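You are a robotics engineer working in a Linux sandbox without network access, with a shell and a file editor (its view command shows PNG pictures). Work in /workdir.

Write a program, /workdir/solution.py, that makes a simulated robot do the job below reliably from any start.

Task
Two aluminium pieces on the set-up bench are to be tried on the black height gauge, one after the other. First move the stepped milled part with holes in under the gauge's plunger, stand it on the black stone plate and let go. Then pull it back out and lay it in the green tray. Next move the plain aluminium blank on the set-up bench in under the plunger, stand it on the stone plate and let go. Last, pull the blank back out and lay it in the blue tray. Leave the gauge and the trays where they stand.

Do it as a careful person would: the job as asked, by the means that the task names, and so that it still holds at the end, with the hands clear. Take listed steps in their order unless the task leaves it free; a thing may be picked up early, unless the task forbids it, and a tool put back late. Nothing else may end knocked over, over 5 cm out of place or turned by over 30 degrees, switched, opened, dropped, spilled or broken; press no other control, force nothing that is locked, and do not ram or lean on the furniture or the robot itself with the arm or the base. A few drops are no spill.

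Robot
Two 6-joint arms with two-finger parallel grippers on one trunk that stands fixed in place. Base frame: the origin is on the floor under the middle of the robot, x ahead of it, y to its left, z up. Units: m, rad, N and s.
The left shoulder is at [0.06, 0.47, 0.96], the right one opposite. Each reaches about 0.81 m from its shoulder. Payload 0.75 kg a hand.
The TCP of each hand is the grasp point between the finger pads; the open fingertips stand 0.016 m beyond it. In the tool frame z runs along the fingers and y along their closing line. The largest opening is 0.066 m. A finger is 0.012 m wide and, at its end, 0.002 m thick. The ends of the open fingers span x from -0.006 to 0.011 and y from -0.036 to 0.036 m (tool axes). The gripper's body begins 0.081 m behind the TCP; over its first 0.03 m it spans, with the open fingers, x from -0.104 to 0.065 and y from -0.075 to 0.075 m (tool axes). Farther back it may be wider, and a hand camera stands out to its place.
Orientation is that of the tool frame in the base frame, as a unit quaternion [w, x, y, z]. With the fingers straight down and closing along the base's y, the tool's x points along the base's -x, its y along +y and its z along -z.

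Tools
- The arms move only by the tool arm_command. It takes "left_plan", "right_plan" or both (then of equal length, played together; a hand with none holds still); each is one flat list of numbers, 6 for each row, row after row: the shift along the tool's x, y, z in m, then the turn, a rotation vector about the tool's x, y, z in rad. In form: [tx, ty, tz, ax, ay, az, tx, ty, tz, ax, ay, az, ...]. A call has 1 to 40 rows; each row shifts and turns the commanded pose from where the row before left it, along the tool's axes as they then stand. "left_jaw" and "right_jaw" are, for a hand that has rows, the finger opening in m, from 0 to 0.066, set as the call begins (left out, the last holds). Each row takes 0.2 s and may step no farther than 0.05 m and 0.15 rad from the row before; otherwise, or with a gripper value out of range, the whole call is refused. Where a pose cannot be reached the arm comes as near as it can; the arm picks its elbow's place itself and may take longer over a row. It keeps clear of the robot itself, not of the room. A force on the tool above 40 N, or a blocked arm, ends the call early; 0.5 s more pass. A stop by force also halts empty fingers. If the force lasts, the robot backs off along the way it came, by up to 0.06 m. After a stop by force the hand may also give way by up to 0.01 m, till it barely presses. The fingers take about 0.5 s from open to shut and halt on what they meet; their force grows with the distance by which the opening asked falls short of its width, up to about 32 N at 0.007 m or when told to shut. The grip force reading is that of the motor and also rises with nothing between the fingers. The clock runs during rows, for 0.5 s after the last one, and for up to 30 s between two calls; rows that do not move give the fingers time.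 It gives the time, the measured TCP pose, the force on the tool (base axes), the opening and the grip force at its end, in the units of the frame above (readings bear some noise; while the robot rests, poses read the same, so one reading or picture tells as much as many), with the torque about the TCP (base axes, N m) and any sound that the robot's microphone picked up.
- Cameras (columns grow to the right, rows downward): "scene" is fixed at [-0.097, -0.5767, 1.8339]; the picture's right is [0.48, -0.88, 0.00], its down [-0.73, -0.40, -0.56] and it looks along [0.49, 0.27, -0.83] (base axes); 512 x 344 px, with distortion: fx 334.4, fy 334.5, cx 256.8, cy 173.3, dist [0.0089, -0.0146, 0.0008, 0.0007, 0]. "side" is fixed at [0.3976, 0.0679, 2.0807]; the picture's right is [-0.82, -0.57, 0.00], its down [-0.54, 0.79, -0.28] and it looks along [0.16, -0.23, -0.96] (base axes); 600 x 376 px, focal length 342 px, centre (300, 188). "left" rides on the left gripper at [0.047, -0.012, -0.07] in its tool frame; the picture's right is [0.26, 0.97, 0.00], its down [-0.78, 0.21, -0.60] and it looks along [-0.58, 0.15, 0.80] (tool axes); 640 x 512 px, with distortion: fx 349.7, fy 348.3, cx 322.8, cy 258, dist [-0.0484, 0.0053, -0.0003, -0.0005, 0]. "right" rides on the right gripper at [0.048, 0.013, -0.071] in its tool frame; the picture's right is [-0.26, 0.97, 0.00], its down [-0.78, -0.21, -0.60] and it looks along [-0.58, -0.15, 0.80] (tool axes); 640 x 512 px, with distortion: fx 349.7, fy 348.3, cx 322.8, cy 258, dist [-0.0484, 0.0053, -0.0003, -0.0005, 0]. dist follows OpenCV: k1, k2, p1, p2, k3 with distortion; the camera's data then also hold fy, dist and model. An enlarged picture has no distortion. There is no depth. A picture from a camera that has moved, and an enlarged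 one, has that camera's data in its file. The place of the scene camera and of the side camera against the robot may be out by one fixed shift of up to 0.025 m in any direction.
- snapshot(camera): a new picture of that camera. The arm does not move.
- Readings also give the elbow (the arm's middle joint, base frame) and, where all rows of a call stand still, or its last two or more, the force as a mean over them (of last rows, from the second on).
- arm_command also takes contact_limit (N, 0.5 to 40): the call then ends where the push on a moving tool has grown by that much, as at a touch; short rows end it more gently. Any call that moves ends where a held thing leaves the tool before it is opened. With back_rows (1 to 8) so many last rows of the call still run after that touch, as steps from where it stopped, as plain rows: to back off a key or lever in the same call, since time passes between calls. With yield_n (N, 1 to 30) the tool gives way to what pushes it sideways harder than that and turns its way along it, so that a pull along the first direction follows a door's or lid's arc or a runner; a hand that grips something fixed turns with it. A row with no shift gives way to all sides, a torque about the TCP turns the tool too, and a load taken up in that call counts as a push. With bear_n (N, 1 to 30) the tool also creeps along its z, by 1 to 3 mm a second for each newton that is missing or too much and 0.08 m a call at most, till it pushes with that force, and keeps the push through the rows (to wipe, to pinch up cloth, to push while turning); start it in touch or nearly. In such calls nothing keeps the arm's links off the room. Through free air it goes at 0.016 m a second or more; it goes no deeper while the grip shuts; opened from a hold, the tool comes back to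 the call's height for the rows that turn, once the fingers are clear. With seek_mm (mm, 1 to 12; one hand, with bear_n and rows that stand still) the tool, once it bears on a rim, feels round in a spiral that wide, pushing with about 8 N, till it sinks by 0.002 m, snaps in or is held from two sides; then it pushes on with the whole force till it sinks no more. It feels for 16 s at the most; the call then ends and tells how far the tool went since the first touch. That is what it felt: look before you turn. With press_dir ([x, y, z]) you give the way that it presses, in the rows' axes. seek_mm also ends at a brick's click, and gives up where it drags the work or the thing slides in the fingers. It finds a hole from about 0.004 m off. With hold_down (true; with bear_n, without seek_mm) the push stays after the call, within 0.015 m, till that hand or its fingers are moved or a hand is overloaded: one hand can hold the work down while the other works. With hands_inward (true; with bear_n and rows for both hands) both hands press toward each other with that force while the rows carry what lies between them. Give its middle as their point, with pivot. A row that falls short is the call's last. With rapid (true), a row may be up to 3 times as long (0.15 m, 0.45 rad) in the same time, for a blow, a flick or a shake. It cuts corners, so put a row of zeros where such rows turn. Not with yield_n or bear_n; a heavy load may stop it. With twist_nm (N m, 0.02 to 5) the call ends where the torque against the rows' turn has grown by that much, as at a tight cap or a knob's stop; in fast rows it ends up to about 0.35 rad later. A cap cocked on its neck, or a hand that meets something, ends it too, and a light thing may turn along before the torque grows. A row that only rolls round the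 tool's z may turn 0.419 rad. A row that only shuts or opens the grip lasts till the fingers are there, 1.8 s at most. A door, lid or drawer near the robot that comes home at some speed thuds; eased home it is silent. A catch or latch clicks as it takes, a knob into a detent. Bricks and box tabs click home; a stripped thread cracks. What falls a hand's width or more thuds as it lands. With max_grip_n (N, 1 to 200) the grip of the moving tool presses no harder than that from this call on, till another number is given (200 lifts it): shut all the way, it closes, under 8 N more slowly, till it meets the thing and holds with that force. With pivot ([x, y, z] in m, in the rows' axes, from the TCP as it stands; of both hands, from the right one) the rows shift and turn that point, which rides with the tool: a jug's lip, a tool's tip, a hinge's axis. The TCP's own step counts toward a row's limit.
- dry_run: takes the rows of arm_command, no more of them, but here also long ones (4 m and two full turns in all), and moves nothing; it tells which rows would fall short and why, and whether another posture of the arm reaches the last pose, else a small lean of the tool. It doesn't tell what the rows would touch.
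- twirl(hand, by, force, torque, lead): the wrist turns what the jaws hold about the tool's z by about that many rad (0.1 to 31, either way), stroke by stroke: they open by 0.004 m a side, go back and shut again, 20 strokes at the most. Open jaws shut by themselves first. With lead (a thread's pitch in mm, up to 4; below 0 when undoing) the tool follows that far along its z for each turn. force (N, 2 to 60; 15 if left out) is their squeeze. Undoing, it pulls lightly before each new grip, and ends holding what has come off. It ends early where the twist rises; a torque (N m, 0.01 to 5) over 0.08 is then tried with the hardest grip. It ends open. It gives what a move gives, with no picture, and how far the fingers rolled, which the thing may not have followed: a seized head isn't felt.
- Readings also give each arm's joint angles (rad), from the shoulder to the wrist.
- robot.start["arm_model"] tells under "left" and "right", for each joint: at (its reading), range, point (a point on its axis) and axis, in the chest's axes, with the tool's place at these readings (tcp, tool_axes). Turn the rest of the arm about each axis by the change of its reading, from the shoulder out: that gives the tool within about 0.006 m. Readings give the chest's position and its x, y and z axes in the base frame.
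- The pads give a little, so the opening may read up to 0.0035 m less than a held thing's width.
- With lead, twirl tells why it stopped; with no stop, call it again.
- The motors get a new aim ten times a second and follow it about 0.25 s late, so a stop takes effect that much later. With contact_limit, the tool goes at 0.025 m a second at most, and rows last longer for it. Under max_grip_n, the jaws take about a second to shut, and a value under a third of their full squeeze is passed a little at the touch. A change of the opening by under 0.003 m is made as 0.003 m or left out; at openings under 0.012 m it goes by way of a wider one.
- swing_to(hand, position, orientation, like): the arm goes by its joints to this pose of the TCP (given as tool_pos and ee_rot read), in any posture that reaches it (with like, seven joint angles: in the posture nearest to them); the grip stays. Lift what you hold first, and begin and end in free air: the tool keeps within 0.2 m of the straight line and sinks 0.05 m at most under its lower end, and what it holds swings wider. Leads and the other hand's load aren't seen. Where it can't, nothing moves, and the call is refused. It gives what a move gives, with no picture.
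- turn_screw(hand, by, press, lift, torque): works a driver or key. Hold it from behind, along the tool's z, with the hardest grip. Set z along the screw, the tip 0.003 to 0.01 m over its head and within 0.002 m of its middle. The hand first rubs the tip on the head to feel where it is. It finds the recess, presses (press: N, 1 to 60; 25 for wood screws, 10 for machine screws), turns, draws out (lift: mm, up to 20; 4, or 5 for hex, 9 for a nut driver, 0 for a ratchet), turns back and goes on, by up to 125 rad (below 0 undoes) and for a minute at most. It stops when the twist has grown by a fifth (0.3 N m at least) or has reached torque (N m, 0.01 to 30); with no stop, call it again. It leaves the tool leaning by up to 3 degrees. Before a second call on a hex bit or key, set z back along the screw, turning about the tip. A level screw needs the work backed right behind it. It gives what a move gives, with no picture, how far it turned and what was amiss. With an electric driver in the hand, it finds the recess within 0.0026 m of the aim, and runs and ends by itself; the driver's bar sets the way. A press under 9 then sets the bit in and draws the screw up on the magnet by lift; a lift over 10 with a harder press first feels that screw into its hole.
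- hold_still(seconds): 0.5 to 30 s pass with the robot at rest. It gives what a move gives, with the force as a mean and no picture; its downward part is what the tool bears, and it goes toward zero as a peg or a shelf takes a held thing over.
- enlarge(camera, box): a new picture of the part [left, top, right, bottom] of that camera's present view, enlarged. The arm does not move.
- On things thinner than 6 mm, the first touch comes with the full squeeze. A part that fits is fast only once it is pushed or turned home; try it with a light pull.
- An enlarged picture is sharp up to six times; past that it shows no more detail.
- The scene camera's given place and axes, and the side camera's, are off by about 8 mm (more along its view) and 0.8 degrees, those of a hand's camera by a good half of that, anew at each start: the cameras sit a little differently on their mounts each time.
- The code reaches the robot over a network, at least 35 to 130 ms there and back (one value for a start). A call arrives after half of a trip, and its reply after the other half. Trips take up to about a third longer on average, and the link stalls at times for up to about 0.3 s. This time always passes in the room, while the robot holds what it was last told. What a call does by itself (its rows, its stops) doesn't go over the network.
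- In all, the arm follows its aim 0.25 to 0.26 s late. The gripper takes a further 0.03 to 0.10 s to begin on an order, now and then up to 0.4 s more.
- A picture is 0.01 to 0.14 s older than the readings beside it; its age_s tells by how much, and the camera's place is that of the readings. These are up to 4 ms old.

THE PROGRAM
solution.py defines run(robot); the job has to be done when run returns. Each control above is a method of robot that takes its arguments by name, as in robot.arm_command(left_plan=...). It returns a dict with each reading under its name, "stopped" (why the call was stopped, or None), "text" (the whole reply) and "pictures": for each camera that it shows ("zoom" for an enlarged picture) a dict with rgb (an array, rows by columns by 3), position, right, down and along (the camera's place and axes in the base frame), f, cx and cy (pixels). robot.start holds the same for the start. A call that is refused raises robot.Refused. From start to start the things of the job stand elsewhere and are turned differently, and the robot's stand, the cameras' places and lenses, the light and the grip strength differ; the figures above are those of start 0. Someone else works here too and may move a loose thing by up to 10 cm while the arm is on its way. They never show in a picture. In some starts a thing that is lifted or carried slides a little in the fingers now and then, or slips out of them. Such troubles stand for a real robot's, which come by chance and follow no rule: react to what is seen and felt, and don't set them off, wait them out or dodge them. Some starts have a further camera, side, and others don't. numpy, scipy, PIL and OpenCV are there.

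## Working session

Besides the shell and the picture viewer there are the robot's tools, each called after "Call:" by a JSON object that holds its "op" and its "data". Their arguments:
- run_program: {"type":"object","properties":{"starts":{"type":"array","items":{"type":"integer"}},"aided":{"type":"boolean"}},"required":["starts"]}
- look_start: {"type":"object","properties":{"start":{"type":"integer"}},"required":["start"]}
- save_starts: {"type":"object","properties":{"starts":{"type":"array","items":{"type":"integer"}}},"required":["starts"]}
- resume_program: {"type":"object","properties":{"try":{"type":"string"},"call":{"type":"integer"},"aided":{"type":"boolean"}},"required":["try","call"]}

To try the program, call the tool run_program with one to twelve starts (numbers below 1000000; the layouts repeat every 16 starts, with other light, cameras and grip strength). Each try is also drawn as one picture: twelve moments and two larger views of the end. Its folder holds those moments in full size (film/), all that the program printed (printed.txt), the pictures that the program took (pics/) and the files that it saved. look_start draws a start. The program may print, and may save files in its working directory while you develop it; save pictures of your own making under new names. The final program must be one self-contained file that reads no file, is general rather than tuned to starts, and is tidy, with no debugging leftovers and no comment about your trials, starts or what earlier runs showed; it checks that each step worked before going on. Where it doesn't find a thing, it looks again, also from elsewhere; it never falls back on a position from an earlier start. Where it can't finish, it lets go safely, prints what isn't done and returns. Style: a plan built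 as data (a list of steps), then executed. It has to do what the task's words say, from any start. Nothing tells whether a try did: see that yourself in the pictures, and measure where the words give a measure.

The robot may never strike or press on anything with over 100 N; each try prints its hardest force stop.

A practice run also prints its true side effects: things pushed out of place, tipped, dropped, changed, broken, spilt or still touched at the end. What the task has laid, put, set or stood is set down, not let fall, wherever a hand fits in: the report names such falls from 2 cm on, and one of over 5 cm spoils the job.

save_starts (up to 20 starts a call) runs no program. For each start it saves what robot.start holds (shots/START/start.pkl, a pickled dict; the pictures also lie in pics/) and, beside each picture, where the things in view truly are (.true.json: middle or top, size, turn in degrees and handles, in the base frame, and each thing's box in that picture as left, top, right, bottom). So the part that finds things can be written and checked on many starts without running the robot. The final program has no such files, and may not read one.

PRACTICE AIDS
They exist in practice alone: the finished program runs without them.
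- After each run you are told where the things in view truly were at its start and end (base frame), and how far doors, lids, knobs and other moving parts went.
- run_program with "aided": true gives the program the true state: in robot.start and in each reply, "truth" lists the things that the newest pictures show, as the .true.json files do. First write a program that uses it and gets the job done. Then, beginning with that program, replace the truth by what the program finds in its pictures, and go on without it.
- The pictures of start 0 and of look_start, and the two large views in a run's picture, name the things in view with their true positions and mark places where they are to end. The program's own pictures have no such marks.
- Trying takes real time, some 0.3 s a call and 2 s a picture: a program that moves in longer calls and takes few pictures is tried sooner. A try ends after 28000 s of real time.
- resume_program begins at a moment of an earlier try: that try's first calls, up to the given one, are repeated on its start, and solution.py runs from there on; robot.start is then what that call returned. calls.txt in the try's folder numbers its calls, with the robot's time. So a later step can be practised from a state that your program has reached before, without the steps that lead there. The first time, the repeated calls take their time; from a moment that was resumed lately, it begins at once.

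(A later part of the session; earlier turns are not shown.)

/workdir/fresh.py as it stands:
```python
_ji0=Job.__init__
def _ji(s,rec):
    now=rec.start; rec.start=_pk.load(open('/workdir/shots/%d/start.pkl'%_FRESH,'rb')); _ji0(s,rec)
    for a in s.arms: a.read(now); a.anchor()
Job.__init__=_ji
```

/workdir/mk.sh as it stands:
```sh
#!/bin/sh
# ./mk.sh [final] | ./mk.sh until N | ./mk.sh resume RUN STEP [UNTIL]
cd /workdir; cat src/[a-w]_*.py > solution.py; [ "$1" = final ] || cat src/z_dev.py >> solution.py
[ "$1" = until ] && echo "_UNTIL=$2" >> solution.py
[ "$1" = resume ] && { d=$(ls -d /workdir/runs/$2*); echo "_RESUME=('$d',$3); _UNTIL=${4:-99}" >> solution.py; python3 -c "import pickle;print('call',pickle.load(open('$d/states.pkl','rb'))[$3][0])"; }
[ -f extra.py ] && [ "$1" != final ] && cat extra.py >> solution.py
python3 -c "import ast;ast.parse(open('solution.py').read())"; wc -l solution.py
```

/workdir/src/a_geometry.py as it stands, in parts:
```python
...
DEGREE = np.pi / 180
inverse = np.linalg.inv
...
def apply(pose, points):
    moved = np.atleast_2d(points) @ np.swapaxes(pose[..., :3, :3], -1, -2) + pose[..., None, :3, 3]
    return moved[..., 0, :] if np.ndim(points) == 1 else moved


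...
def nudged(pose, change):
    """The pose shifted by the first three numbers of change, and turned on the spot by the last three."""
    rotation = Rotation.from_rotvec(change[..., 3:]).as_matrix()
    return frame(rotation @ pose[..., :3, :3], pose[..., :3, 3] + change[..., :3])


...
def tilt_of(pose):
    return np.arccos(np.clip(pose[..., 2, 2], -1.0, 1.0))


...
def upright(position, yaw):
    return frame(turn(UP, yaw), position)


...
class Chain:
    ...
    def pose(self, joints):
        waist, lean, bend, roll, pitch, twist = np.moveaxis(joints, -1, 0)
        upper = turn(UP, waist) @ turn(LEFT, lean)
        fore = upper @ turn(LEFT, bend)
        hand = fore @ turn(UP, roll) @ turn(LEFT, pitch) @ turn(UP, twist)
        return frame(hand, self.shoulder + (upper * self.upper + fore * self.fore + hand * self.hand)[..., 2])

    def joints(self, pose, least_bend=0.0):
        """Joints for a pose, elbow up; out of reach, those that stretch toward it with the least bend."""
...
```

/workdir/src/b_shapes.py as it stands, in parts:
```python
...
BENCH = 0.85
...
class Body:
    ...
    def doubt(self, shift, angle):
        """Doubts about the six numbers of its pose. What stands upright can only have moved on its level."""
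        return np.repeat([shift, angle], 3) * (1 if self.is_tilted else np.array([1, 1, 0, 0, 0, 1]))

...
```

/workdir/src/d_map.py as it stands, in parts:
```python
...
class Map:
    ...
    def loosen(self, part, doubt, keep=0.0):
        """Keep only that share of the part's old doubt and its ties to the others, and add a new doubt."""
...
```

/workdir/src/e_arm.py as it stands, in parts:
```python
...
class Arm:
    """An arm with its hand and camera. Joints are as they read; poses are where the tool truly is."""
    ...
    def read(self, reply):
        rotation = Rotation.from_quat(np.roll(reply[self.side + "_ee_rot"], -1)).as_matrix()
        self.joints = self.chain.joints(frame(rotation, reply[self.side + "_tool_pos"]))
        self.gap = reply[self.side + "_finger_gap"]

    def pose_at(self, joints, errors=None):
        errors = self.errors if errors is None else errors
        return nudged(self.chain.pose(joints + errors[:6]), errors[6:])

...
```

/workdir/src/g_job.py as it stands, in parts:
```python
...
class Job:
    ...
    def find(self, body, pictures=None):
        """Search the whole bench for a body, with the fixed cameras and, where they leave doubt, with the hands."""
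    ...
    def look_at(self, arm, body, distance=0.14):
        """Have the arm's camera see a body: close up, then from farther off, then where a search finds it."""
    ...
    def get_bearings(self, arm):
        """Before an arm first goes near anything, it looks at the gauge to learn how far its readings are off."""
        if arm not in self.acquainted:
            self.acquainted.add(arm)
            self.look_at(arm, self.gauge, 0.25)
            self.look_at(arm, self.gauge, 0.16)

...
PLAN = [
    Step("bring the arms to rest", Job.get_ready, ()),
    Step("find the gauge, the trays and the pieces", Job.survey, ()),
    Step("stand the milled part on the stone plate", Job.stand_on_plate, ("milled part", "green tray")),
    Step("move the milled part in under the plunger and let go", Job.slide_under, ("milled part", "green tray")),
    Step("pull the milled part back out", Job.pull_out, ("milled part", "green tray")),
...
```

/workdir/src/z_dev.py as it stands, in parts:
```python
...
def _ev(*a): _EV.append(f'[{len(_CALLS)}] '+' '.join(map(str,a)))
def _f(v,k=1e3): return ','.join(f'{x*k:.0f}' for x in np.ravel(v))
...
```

```bash
cd /workdir && (cat fresh.py; cat <<'E'
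_FRESH=160
def _survey(J):
    P={}
    for t in list(J.things.values())[:4]: J.find(t,P)
    b=J.things['blank']; b.pose=upright(np.array([.58,-.265,BENCH]),0.); J.map.loosen(b,b.doubt(.02,.3)); b.fallen=True; return True
_dr=Arm.drive
def _d(a,route,pace,learn):
    _dr(a,route,pace,learn)
    if a.held and isinstance(a.held.body,Piece):
        a.robot.snapshot(camera='side'); t=_TRUTH['aluminium blank']; P=a.pose@inverse(a.held.hold); G=a.pose_at(route[-1])@inverse(a.held.hold); b=a.held.body
        _ev('   drive goal',_f(apply(G,b.middle)),'low %.0f'%((apply(G,b.points)[:,2].min()-BENCH)*1e3),'est',_f(apply(P,b.middle)),'tilt %.0f'%(tilt_of(P)/DEGREE),'true',_f(t['centre']),t.get('tilt'),'tray',_f(_TRUTH['blue blank tray']['top'][:2]),'q',a.joints.round(2),'gap',_f(a.gap))
Arm.drive=_d
PLAN[:]=[PLAN[0],PLAN[1]._replace(action=_survey),PLAN[1]._replace(action=lambda J:sys.exit())]
import sys
E
) > extra.py && ./mk.sh
```

```text
2280 solution.py
```

Call:
{"op": "resume_program", "data": {"try": "048_start160", "call": 288, "aided": true}}

```text
start 160: the program ran to its end; ended at 953 s after 95 calls; force stops 0; side effects: none; picture: runs/050_start160/film.png
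truly, at the start (base frame, m): milled part middle [0.622, -0.45, 0.873], turned -180.0 degrees; gauge plate top [0.632, -0.175, 0.89], turned -90.0 degrees; green parts tray top [0.647, 0.144, 0.854], turned -177.0 degrees; aluminium blank middle [0.635, -0.707, 0.87], turned 8.0 degrees; blue blank tray top [0.652, -0.4, 0.854], turned -90.0 degrees; gauge plunger middle [0.632, -0.175, 1.081], slid to -0.0 (shut 0.0, open 0.07); blue blank tray middle [0.652, -0.4, 0.861], turned -90.0 degrees
truly, at the end (base frame, m): milled part middle [0.599, 0.097, 0.873], turned 122.0 degrees; gauge plate top [0.632, -0.175, 0.89], turned -90.0 degrees; green parts tray top [0.646, 0.144, 0.854], turned -177.0 degrees; aluminium blank middle [0.693, -0.381, 0.874], turned 157.0 degrees; blue blank tray top [0.655, -0.43, 0.854], turned -86.0 degrees; blue blank tray middle [0.655, -0.43, 0.861], turned -86.0 degrees; gauge plunger middle [0.632, -0.175, 1.081], slid to -0.0 (shut 0.0, open 0.07); height gauge middle [0.632, -0.14, 0.995], turned -90.0 degrees; bench vise right jaw middle [0.898, -0.62, 0.995], slid to 0.0 (shut 0.0, open 0.006); bench vise left jaw middle [0.962, -0.62, 0.995], slid to 0.0 (shut 0.0, open 0.006)
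truly, parts that move: gauge plunger slides from 0 (shut) to 70 (open) mm: -0 at the start, -0 to 33 on the way, -0 at the end; bench vise right jaw slides from 0 (shut) to 6 (open) mm: 0 at the start, 0 to 0 on the way, 0 at the end; bench vise left jaw slides from 0 (shut) to 6 (open) mm: 0 at the start, 0 to 0 on the way, 0 at the end; bench vise lever turns from -35 (shut) to 35 (open) degrees: 35 at the start, 35 to 35 on the way, 35 at the end; parts scale tare button slides from 0 (shut) to 2 (open) mm: -0 at the start, -0 to -0 on the way, -0 at the end; gauge data button slides from 0 (shut) to 2 (open) mm: -0 at the start, -0 to -0 on the way, -0 at the end
```

```bash
cd /workdir; cut -c1-200 runs/050_start160/ev.txt | head -70
```

```text
[8] Done: bring the arms to rest
[22] found blue tray q0.99 side  
[23] found gauge q0.80 scene est 0,0;-0 
[24] found green tray q0.91 scene est 16,321;3 
[33] found milled part q0.72 side est -27,276;33 true -33,272;32 z0.854 tilt0
[33] Done: find the gauge, the trays and the pieces
[38]   see l gauge q0.81 jump -37,5,9   
[40]   see l gauge q0.78 jump 0,3,-2   
[46]   see r gauge q0.85 jump -13,-10,8   
[48]   see r gauge q0.81 jump -2,1,-5   
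[52] FALLEN True 5 est -54,-113;5 TILT90 true -53,-112;-87 z0.850 tilt90
[52] PLAN blank Cr^ P0 c11 d-0/41 h-80 b10 bl(25,54;64) w40 to tilt 42
[54]   see r blank q0.86 jump -0,1,0 est -53,-113;5 TILT90 true -53,-112;-87 z0.850 tilt90 
[54] PLAN blank Cr^ P0 c11 d-0/41 h-80 b10 bl(25,54;64) w40 to tilt 42
[56]     settle r 0 err -1,0,-3 bend 0.93 pitch 1.27 F 3,1,5
[57]   see r blank q0.87 jump -1,-4,1 est -54,-113;5 TILT90 true -53,-112;-87 z0.850 tilt90 
[62]     settle r 4 err -0,-0,-1 bend 0.93 pitch 1.26 F -2,-1,-2
[63]     settle r 0 err -0,-0,-1 bend 0.95 pitch 1.19 F -6,-2,4
[64]    jaw r 40 33.0
[66]    drive goal 582,-288,915 low 39 est 584,-286,915 tilt 91 true 581,-286,915 90 tray 655,-430 q [ 0.38  0.84  0.86 -0.11  1.3   0.24] gap 40
[66]     settle r 0 err 2,2,-0 bend 0.86 pitch 1.30 F 
[68]    drive goal 616,-318,925 low 42 est 617,-316,925 tilt 77 true 615,-315,925 77 tray 655,-430 q [ 0.38  0.84  0.85 -0.3   1.21 -0.01] gap 40
[70]    drive goal 646,-342,919 low 33 est 646,-342,920 tilt 65 true 644,-340,920 65 tray 655,-430 q [ 0.36  0.83  0.93 -0.45  1.03 -0.18] gap 40
[72]    drive goal 677,-365,910 low 25 est 676,-365,913 tilt 53 true 674,-363,912 53 tray 655,-430 q [ 0.33  0.83  1.04 -0.62  0.79 -0.33] gap 40
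[74]    drive goal 707,-387,906 low 24 est 706,-388,905 tilt 42 true 704,-386,904 42 tray 655,-430 q [ 0.28  0.84  1.12 -0.82  0.54 -0.44] gap 40
[74]   glance none true 72,-211;64 z0.872 tilt42 est 59,-206,40
[76]    drive goal 707,-387,892 low 10 est 707,-388,893 tilt 42 true 705,-387,893 42 tray 655,-430 q [ 0.28  0.86  1.12 -0.86  0.52 -0.4 ] gap 40
[76]     settle r 0 err 1,-1,1 bend 1.12 pitch 0.52 F 
[78]    drive goal 707,-388,882 low 0 est 709,-387,886 tilt 42 true 707,-386,886 42 tray 655,-430 q [ 0.28  0.88  1.13 -0.9   0.5  -0.35] gap 40
[80]    drive goal 709,-387,886 low 5 est 709,-387,886 tilt 42 true 706,-385,886 42 tray 655,-430 q [ 0.28  0.88  1.13 -0.9   0.5  -0.37] gap 40
[81]    jaw r 66 0.8
[95] FALLEN True 5 est 67,-208;68 true 61,-206;67 z0.854 tilt0
```

```bash
cd /workdir && python - <<'E'
s=open('extra.py').read()
s=s.replace("    b=J.things['blank']; b.pose","    for a in J.arms: J.get_bearings(a)\n    t=J.trays[0]; J.look_at(J.right,t,.22); J.look_at(J.right,J.gauge,.16); t.pose=nudged(t.pose,np.r_[-.003,.03,0,0,0,-4*DEGREE])\n    b=J.things['blank']; b.pose")
open('extra.py','w').write(s)
E
./mk.sh
```

```text
2282 solution.py
```

Call:
{"op": "resume_program", "data": {"try": "048_start160", "call": 288, "aided": true}}

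```text
start 160: the program ran to its end; ended at 1196 s after 182 calls; force stops 0; side effects: blank tray was pushed out of place; picture: runs/051_start160/film.png
truly, at the start (base frame, m): milled part middle [0.622, -0.45, 0.873], turned -180.0 degrees; gauge plate top [0.632, -0.175, 0.89], turned -90.0 degrees; green parts tray top [0.647, 0.144, 0.854], turned -177.0 degrees; aluminium blank middle [0.635, -0.707, 0.87], turned 8.0 degrees; blue blank tray top [0.652, -0.4, 0.854], turned -90.0 degrees; gauge plunger middle [0.632, -0.175, 1.081], slid to -0.0 (shut 0.0, open 0.07); blue blank tray middle [0.652, -0.4, 0.861], turned -90.0 degrees
truly, at the end (base frame, m): milled part middle [0.599, 0.097, 0.873], turned 122.0 degrees; gauge plate top [0.632, -0.175, 0.89], turned -90.0 degrees; green parts tray top [0.646, 0.144, 0.854], turned -177.0 degrees; aluminium blank middle [0.609, -0.447, 0.87], turned 150.0 degrees; blue blank tray top [0.775, -0.358, 0.854], turned 12.0 degrees; blue blank tray middle [0.775, -0.358, 0.861], turned 12.0 degrees; gauge plunger middle [0.632, -0.175, 1.081], slid to -0.0 (shut 0.0, open 0.07); height gauge middle [0.632, -0.14, 0.995], turned -90.0 degrees; bench vise right jaw middle [0.898, -0.62, 0.995], slid to 0.0 (shut 0.0, open 0.006)
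truly, parts that move: gauge plunger slides from 0 (shut) to 70 (open) mm: -0 at the start, -0 to -0 on the way, -0 at the end; gauge data button slides from 0 (shut) to 2 (open) mm: -0 at the start, -0 to -0 on the way, -0 at the end; bench vise right jaw slides from 0 (shut) to 6 (open) mm: 0 at the start, 0 to 0 on the way, 0 at the end; bench vise left jaw slides from 0 (shut) to 6 (open) mm: 0 at the start, 0 to 0 on the way, 0 at the end; bench vise lever turns from -35 (shut) to 35 (open) degrees: 35 at the start, 35 to 35 on the way, 35 at the end
```

```bash
cd /workdir; cut -c1-200 $(ls -d runs/05* | tail -1)/ev.txt | sed -n 7,60p
```

```text
[37]   see r gauge q0.77 jump -4,1,-3   
[41]   see l gauge q0.78 jump -13,12,8   
[43]   see l gauge q0.77 jump 1,2,-1   
[47]   see r blue t q0.90 jump 1,8,-1   
[49]   see r gauge q0.83 jump -2,2,-3   
[49] Done: find the gauge, the trays and the pieces
[61] FALLEN True 5 est -52,-113;5 TILT90 true -53,-112;-87 z0.850 tilt90
[61] PLAN blank Cr^ P0 c8 d-0/25 h-50 b5 bl(-52,-49;16) w40 to tilt 42
[63]   see r blank q0.86 jump 0,-0,-0 est -52,-113;5 TILT90 true -53,-112;-87 z0.850 tilt90 
[63] PLAN blank Cr^ P0 c8 d-0/25 h-50 b5 bl(-52,-50;16) w40 to tilt 42
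[65]     settle r 0 err 1,-1,-0 bend 1.66 pitch 0.40 F -12,-6,3
[66]   see r blank q0.93 jump -0,-1,-0 est -54,-114;5 TILT90 true -53,-112;-87 z0.850 tilt90 
[67]     settle r 0 err -1,-0,-0 bend 1.64 pitch 0.41 F -12,-5,1
[68]     settle r 0 err 0,1,-1 bend 1.56 pitch 0.37 F -12,-5,4
[69]    jaw r 44 33.3
[71]    drive goal 585,-287,916 low 41 est 583,-287,910 tilt 91 true 579,-285,909 92 tray 651,-426 q [ 0.44  0.56  1.52 -0.57  0.46  0.72] gap 44
[73]    drive goal 585,-287,916 low 41 est 585,-287,917 tilt 90 true 581,-285,916 92 tray 656,-424 q [ 0.44  0.56  1.51 -0.56  0.47  0.69] gap 44
[73]     settle r 2 err 0,-0,1 bend 1.51 pitch 0.47 F 
[75]    drive goal 591,-322,919 low 35 est 591,-321,918 tilt 72 true 587,-320,916 73 tray 682,-448 q [ 0.43  0.59  1.44 -0.68  0.65  0.44] gap 44
[77]    drive goal 598,-356,915 low 24 est 598,-355,914 tilt 55 true 594,-354,911 57 tray 711,-454 q [ 0.43  0.64  1.39 -0.84  0.79  0.22] gap 44
[79]    drive goal 606,-390,920 low 25 est 606,-391,923 tilt 42 true 602,-390,919 43 tray 734,-448 q [ 0.42  0.66  1.39 -1.07  0.88  0.07] gap 44
[81]    drive goal 612,-419,920 low 25 est 614,-421,925 tilt 37 true 609,-421,922 39 tray 749,-432 q [ 0.4   0.7   1.42 -1.28  0.92 -0.03] gap 44
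[83]    drive goal 619,-448,916 low 25 est 617,-447,907 tilt 45 true 612,-452,906 53 tray 735,-366 q [ 0.38  0.74  1.51 -1.55  0.93 -0.15] gap 44
[83]   glance none true -20,-277;72 z0.864 tilt53 est -34,-278,42
[85]    drive goal 619,-448,902 low 11 est 621,-448,908 tilt 41 true 617,-453,907 47 tray 775,-358 q [ 0.37  0.76  1.49 -1.57  0.94 -0.07] gap 41
[87]    drive goal 619,-448,902 low 11 est 621,-447,903 tilt 42 true 617,-451,902 49 tray 775,-358 q [ 0.37  0.76  1.5  -1.57  0.93 -0.08] gap 41
[87]     settle r 2 err 2,1,1 bend 1.50 pitch 0.93 F 
[89]    drive goal 621,-447,892 low -0 est 621,-447,891 tilt 42 true 617,-451,891 49 tray 775,-358 q [ 0.37  0.79  1.5  -1.6   0.93 -0.05] gap 41
[91]    drive goal 621,-447,891 low -0 est 621,-447,891 tilt 42 true 617,-451,890 48 tray 775,-358 q [ 0.37  0.79  1.5  -1.6   0.93 -0.05] gap 41
[92]    jaw r 66 0.0
[106] FALLEN True 5 est -30,-276;82 TILT180 true -30,-273;79 z0.850 tilt0
[106] PLAN blank Cr P0 c1 d-50/50 h0 b0 bl(-39,-46;76) w50 to tilt 180
[108]   see r blank q0.88 jump 3,-3,3 est -32,-276;80 TILT179 true -30,-273;79 z0.850 tilt0 
[108] PLAN blank Cr P0 c0 d-70/70 h0 b0 bl(-39,-46;61) w50 to tilt 180
[110]     settle r 0 err 0,1,-3 bend 0.83 pitch 1.45 F 5,-1,6
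[111]   see r blank q0.95 jump 2,1,-1 est -31,-276;80 TILT179 true -30,-273;79 z0.850 tilt0 
[113]     settle r 1 err -0,-0,-1 bend 0.85 pitch 1.40 F -3,-0,4
[116]     settle r 2 err -1,0,-1 bend 0.91 pitch 1.31 F 6,1,-0
[117]    jaw r 50 33.2
[119]    drive goal 607,-448,893 low 23 est 609,-448,892 tilt 179 true 603,-448,889 0 tray 775,-358 q [-0.06  0.91  0.87  0.28  1.35  1.57] gap 50
[119]     settle r 0 err 2,0,-1 bend 0.87 pitch 1.35 F 
[121]    drive goal 613,-448,894 low 24 est 615,-450,894 tilt 179 true 609,-450,891 0 tray 775,-358 q [-0.06  0.89  0.91  0.28  1.29  1.73] gap 50
[123]    drive goal 620,-449,895 low 25 est 620,-449,894 tilt 180 true 613,-449,891 0 tray 775,-358 q [-0.05  0.87  0.94  0.27  1.23  1.88] gap 50
[123]   glance none true -19,-274;61 z0.871 tilt0 est -18,-277,64
[125]    drive goal 620,-449,881 low 11 est 619,-451,881 tilt 179 true 613,-450,877 0 tray 775,-358 q [-0.05  0.88  0.97  0.27  1.18  1.87] gap 50
[125]     settle r 0 err -0,-2,0 bend 0.97 pitch 1.18 F 
[127]    drive goal 619,-451,871 low 0 est 620,-451,873 tilt 179 true 613,-450,870 0 tray 775,-358 q [-0.05  0.88  0.99  0.27  1.16  1.86] gap 50
[129]    drive goal 620,-451,873 low 3 est 619,-450,874 tilt 179 true 613,-450,870 0 tray 775,-358 q [-0.05  0.89  0.98  0.27  1.17  1.86] gap 50
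[130]    jaw r 66 0.1
[144] FALLEN True 5 est -16,-279;62 TILT1 true -19,-275;61 z0.850 tilt0
[144] PLAN blank Cr^ P0 c1 d70/70 h0 b0 bl(-39,-46;61) w50 to tilt 0
[146]   see r blank q0.89 jump 0,-1,1 est -13,-279;62 TILT1 true -19,-275;61 z0.850 tilt0 
[146] PLAN blank Cr^ P0 c1 d70/70 h0 b0 bl(-39,-46;61) w50 to tilt 0
[148]     settle r 0 err 0,-0,-3 bend 0.90 pitch 1.30 F 3,-1,6
```

```bash
cd /workdir && ls && wc -l src/* && cat mk.sh && cat extra.py
```

```text
all16.sh
an1.py
an2.py
an3.py
an4.py
an5.py
blind.py
cal.pkl
cl.py
dev.py
drop.py
e1.py
ed.py
ev.py
evs.sh
extra.py
f1.py
f2.py
f3.py
f4.py
f5.py
f6.py
f7.py
flip.py
fresh.py
grid
h0.txt
h1.txt
hard.sh
jumps.py
kin.py
m2.py
meas.py
mk.sh
mkx.py
mv.py
o1.txt
o2.txt
old
old2
old3
oldcases.py
p1.py
p10.py
p11.py
p12.py
p13.py
p14.py
p15.py
p16.py
p17.py
p18.py
p19.py
p2.py
p20.py
p21.py
p22.py
p23.py
p24.py
p25.py
p26.py
p27.py
p28.py
p29.py
p3.py
p4.py
p5.py
p6.py
p7.py
p8.py
p9.py
pf.py
pics
push.py
pv.py
q1.py
rake.py
replay.py
runs
shots
show.py
solution.py
src
start0
summ.py
surv.py
t1.py
t10.py
t11.py
t12.py
t13.py
t2.py
t3.py
t4.py
t5.py
t6.py
t7.py
t8.py
t9.py
v
v1.py
vc.py
vd.py
vf.py
vg.py
vh.py
vk.py
vl.py
vm.py
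vo.py
vp.py
vq.py
vr.py
vs.py
vt.py
vu.py
x.py
x.txt
x2.txt
   155 src/a_geometry.py
   273 src/b_shapes.py
   248 src/c_vision.py
   176 src/d_map.py
    16 src/e1.py
    24 src/e2.py
   195 src/e_arm.py
   423 src/f_plan.py
   678 src/g_job.py
    55 src/x0.py
    81 src/x1.py
    95 src/x2.py
   113 src/z_dev.py
  2532 total
#!/bin/sh
# ./mk.sh [final] | ./mk.sh until N | ./mk.sh resume RUN STEP [UNTIL]
cd /workdir; cat src/[a-w]_*.py > solution.py; [ "$1" = final ] || cat src/z_dev.py >> solution.py
[ "$1" = until ] && echo "_UNTIL=$2" >> solution.py
[ "$1" = resume ] && { d=$(ls -d /workdir/runs/$2*); echo "_RESUME=('$d',$3); _UNTIL=${4:-99}" >> solution.py; python3 -c "import pickle;print('call',pickle.load(open('$d/states.pkl','rb'))[$3][0])"; }
[ -f extra.py ] && [ "$1" != final ] && cat extra.py >> solution.py
python3 -c "import ast;ast.parse(open('solution.py').read())"; wc -l solution.py
_ji0=Job.__init__
def _ji(s,rec):
    now=rec.start; rec.start=_pk.load(open('/workdir/shots/%d/start.pkl'%_FRESH,'rb')); _ji0(s,rec)
    for a in s.arms: a.read(now); a.anchor()
Job.__init__=_ji
_FRESH=160
def _survey(J):
    P={}
    for t in list(J.things.values())[:4]: J.find(t,P)
    for a in J.arms: J.get_bearings(a)
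    t=J.trays[0]; J.look_at(J.right,t,.22); J.look_at(J.right,J.gauge,.16); t.pose=nudged(t.pose,np.r_[-.003,.03,0,0,0,-4*DEGREE])
    b=J.things['blank']; b.pose=upright(np.array([.58,-.265,BENCH]),0.); J.map.loosen(b,b.doubt(.02,.3)); b.fallen=True; return True
_dr=Arm.drive
def _d(a,route,pace,learn):
    _dr(a,route,pace,learn)
    if a.held and isinstance(a.held.body,Piece):
        a.robot.snapshot(camera='side'); t=_TRUTH['aluminium blank']; P=a.pose@inverse(a.held.hold); G=a.pose_at(route[-1])@inverse(a.held.hold); b=a.held.body
        _ev('   drive goal',_f(apply(G,b.middle)),'low %.0f'%((apply(G,b.points)[:,2].min()-BENCH)*1e3),'est',_f(apply(P,b.middle)),'tilt %.0f'%(tilt_of(P)/DEGREE),'true',_f(t['centre']),t.get('tilt'),'tray',_f(_TRUTH['blue blank tray']['top'][:2]),'q',a.joints.round(2),'gap',_f(a.gap))
Arm.drive=_d
PLAN[:]=[PLAN[0],PLAN[1]._replace(action=_survey),PLAN[1]._replace(action=lambda J:sys.exit())]
import sys
```

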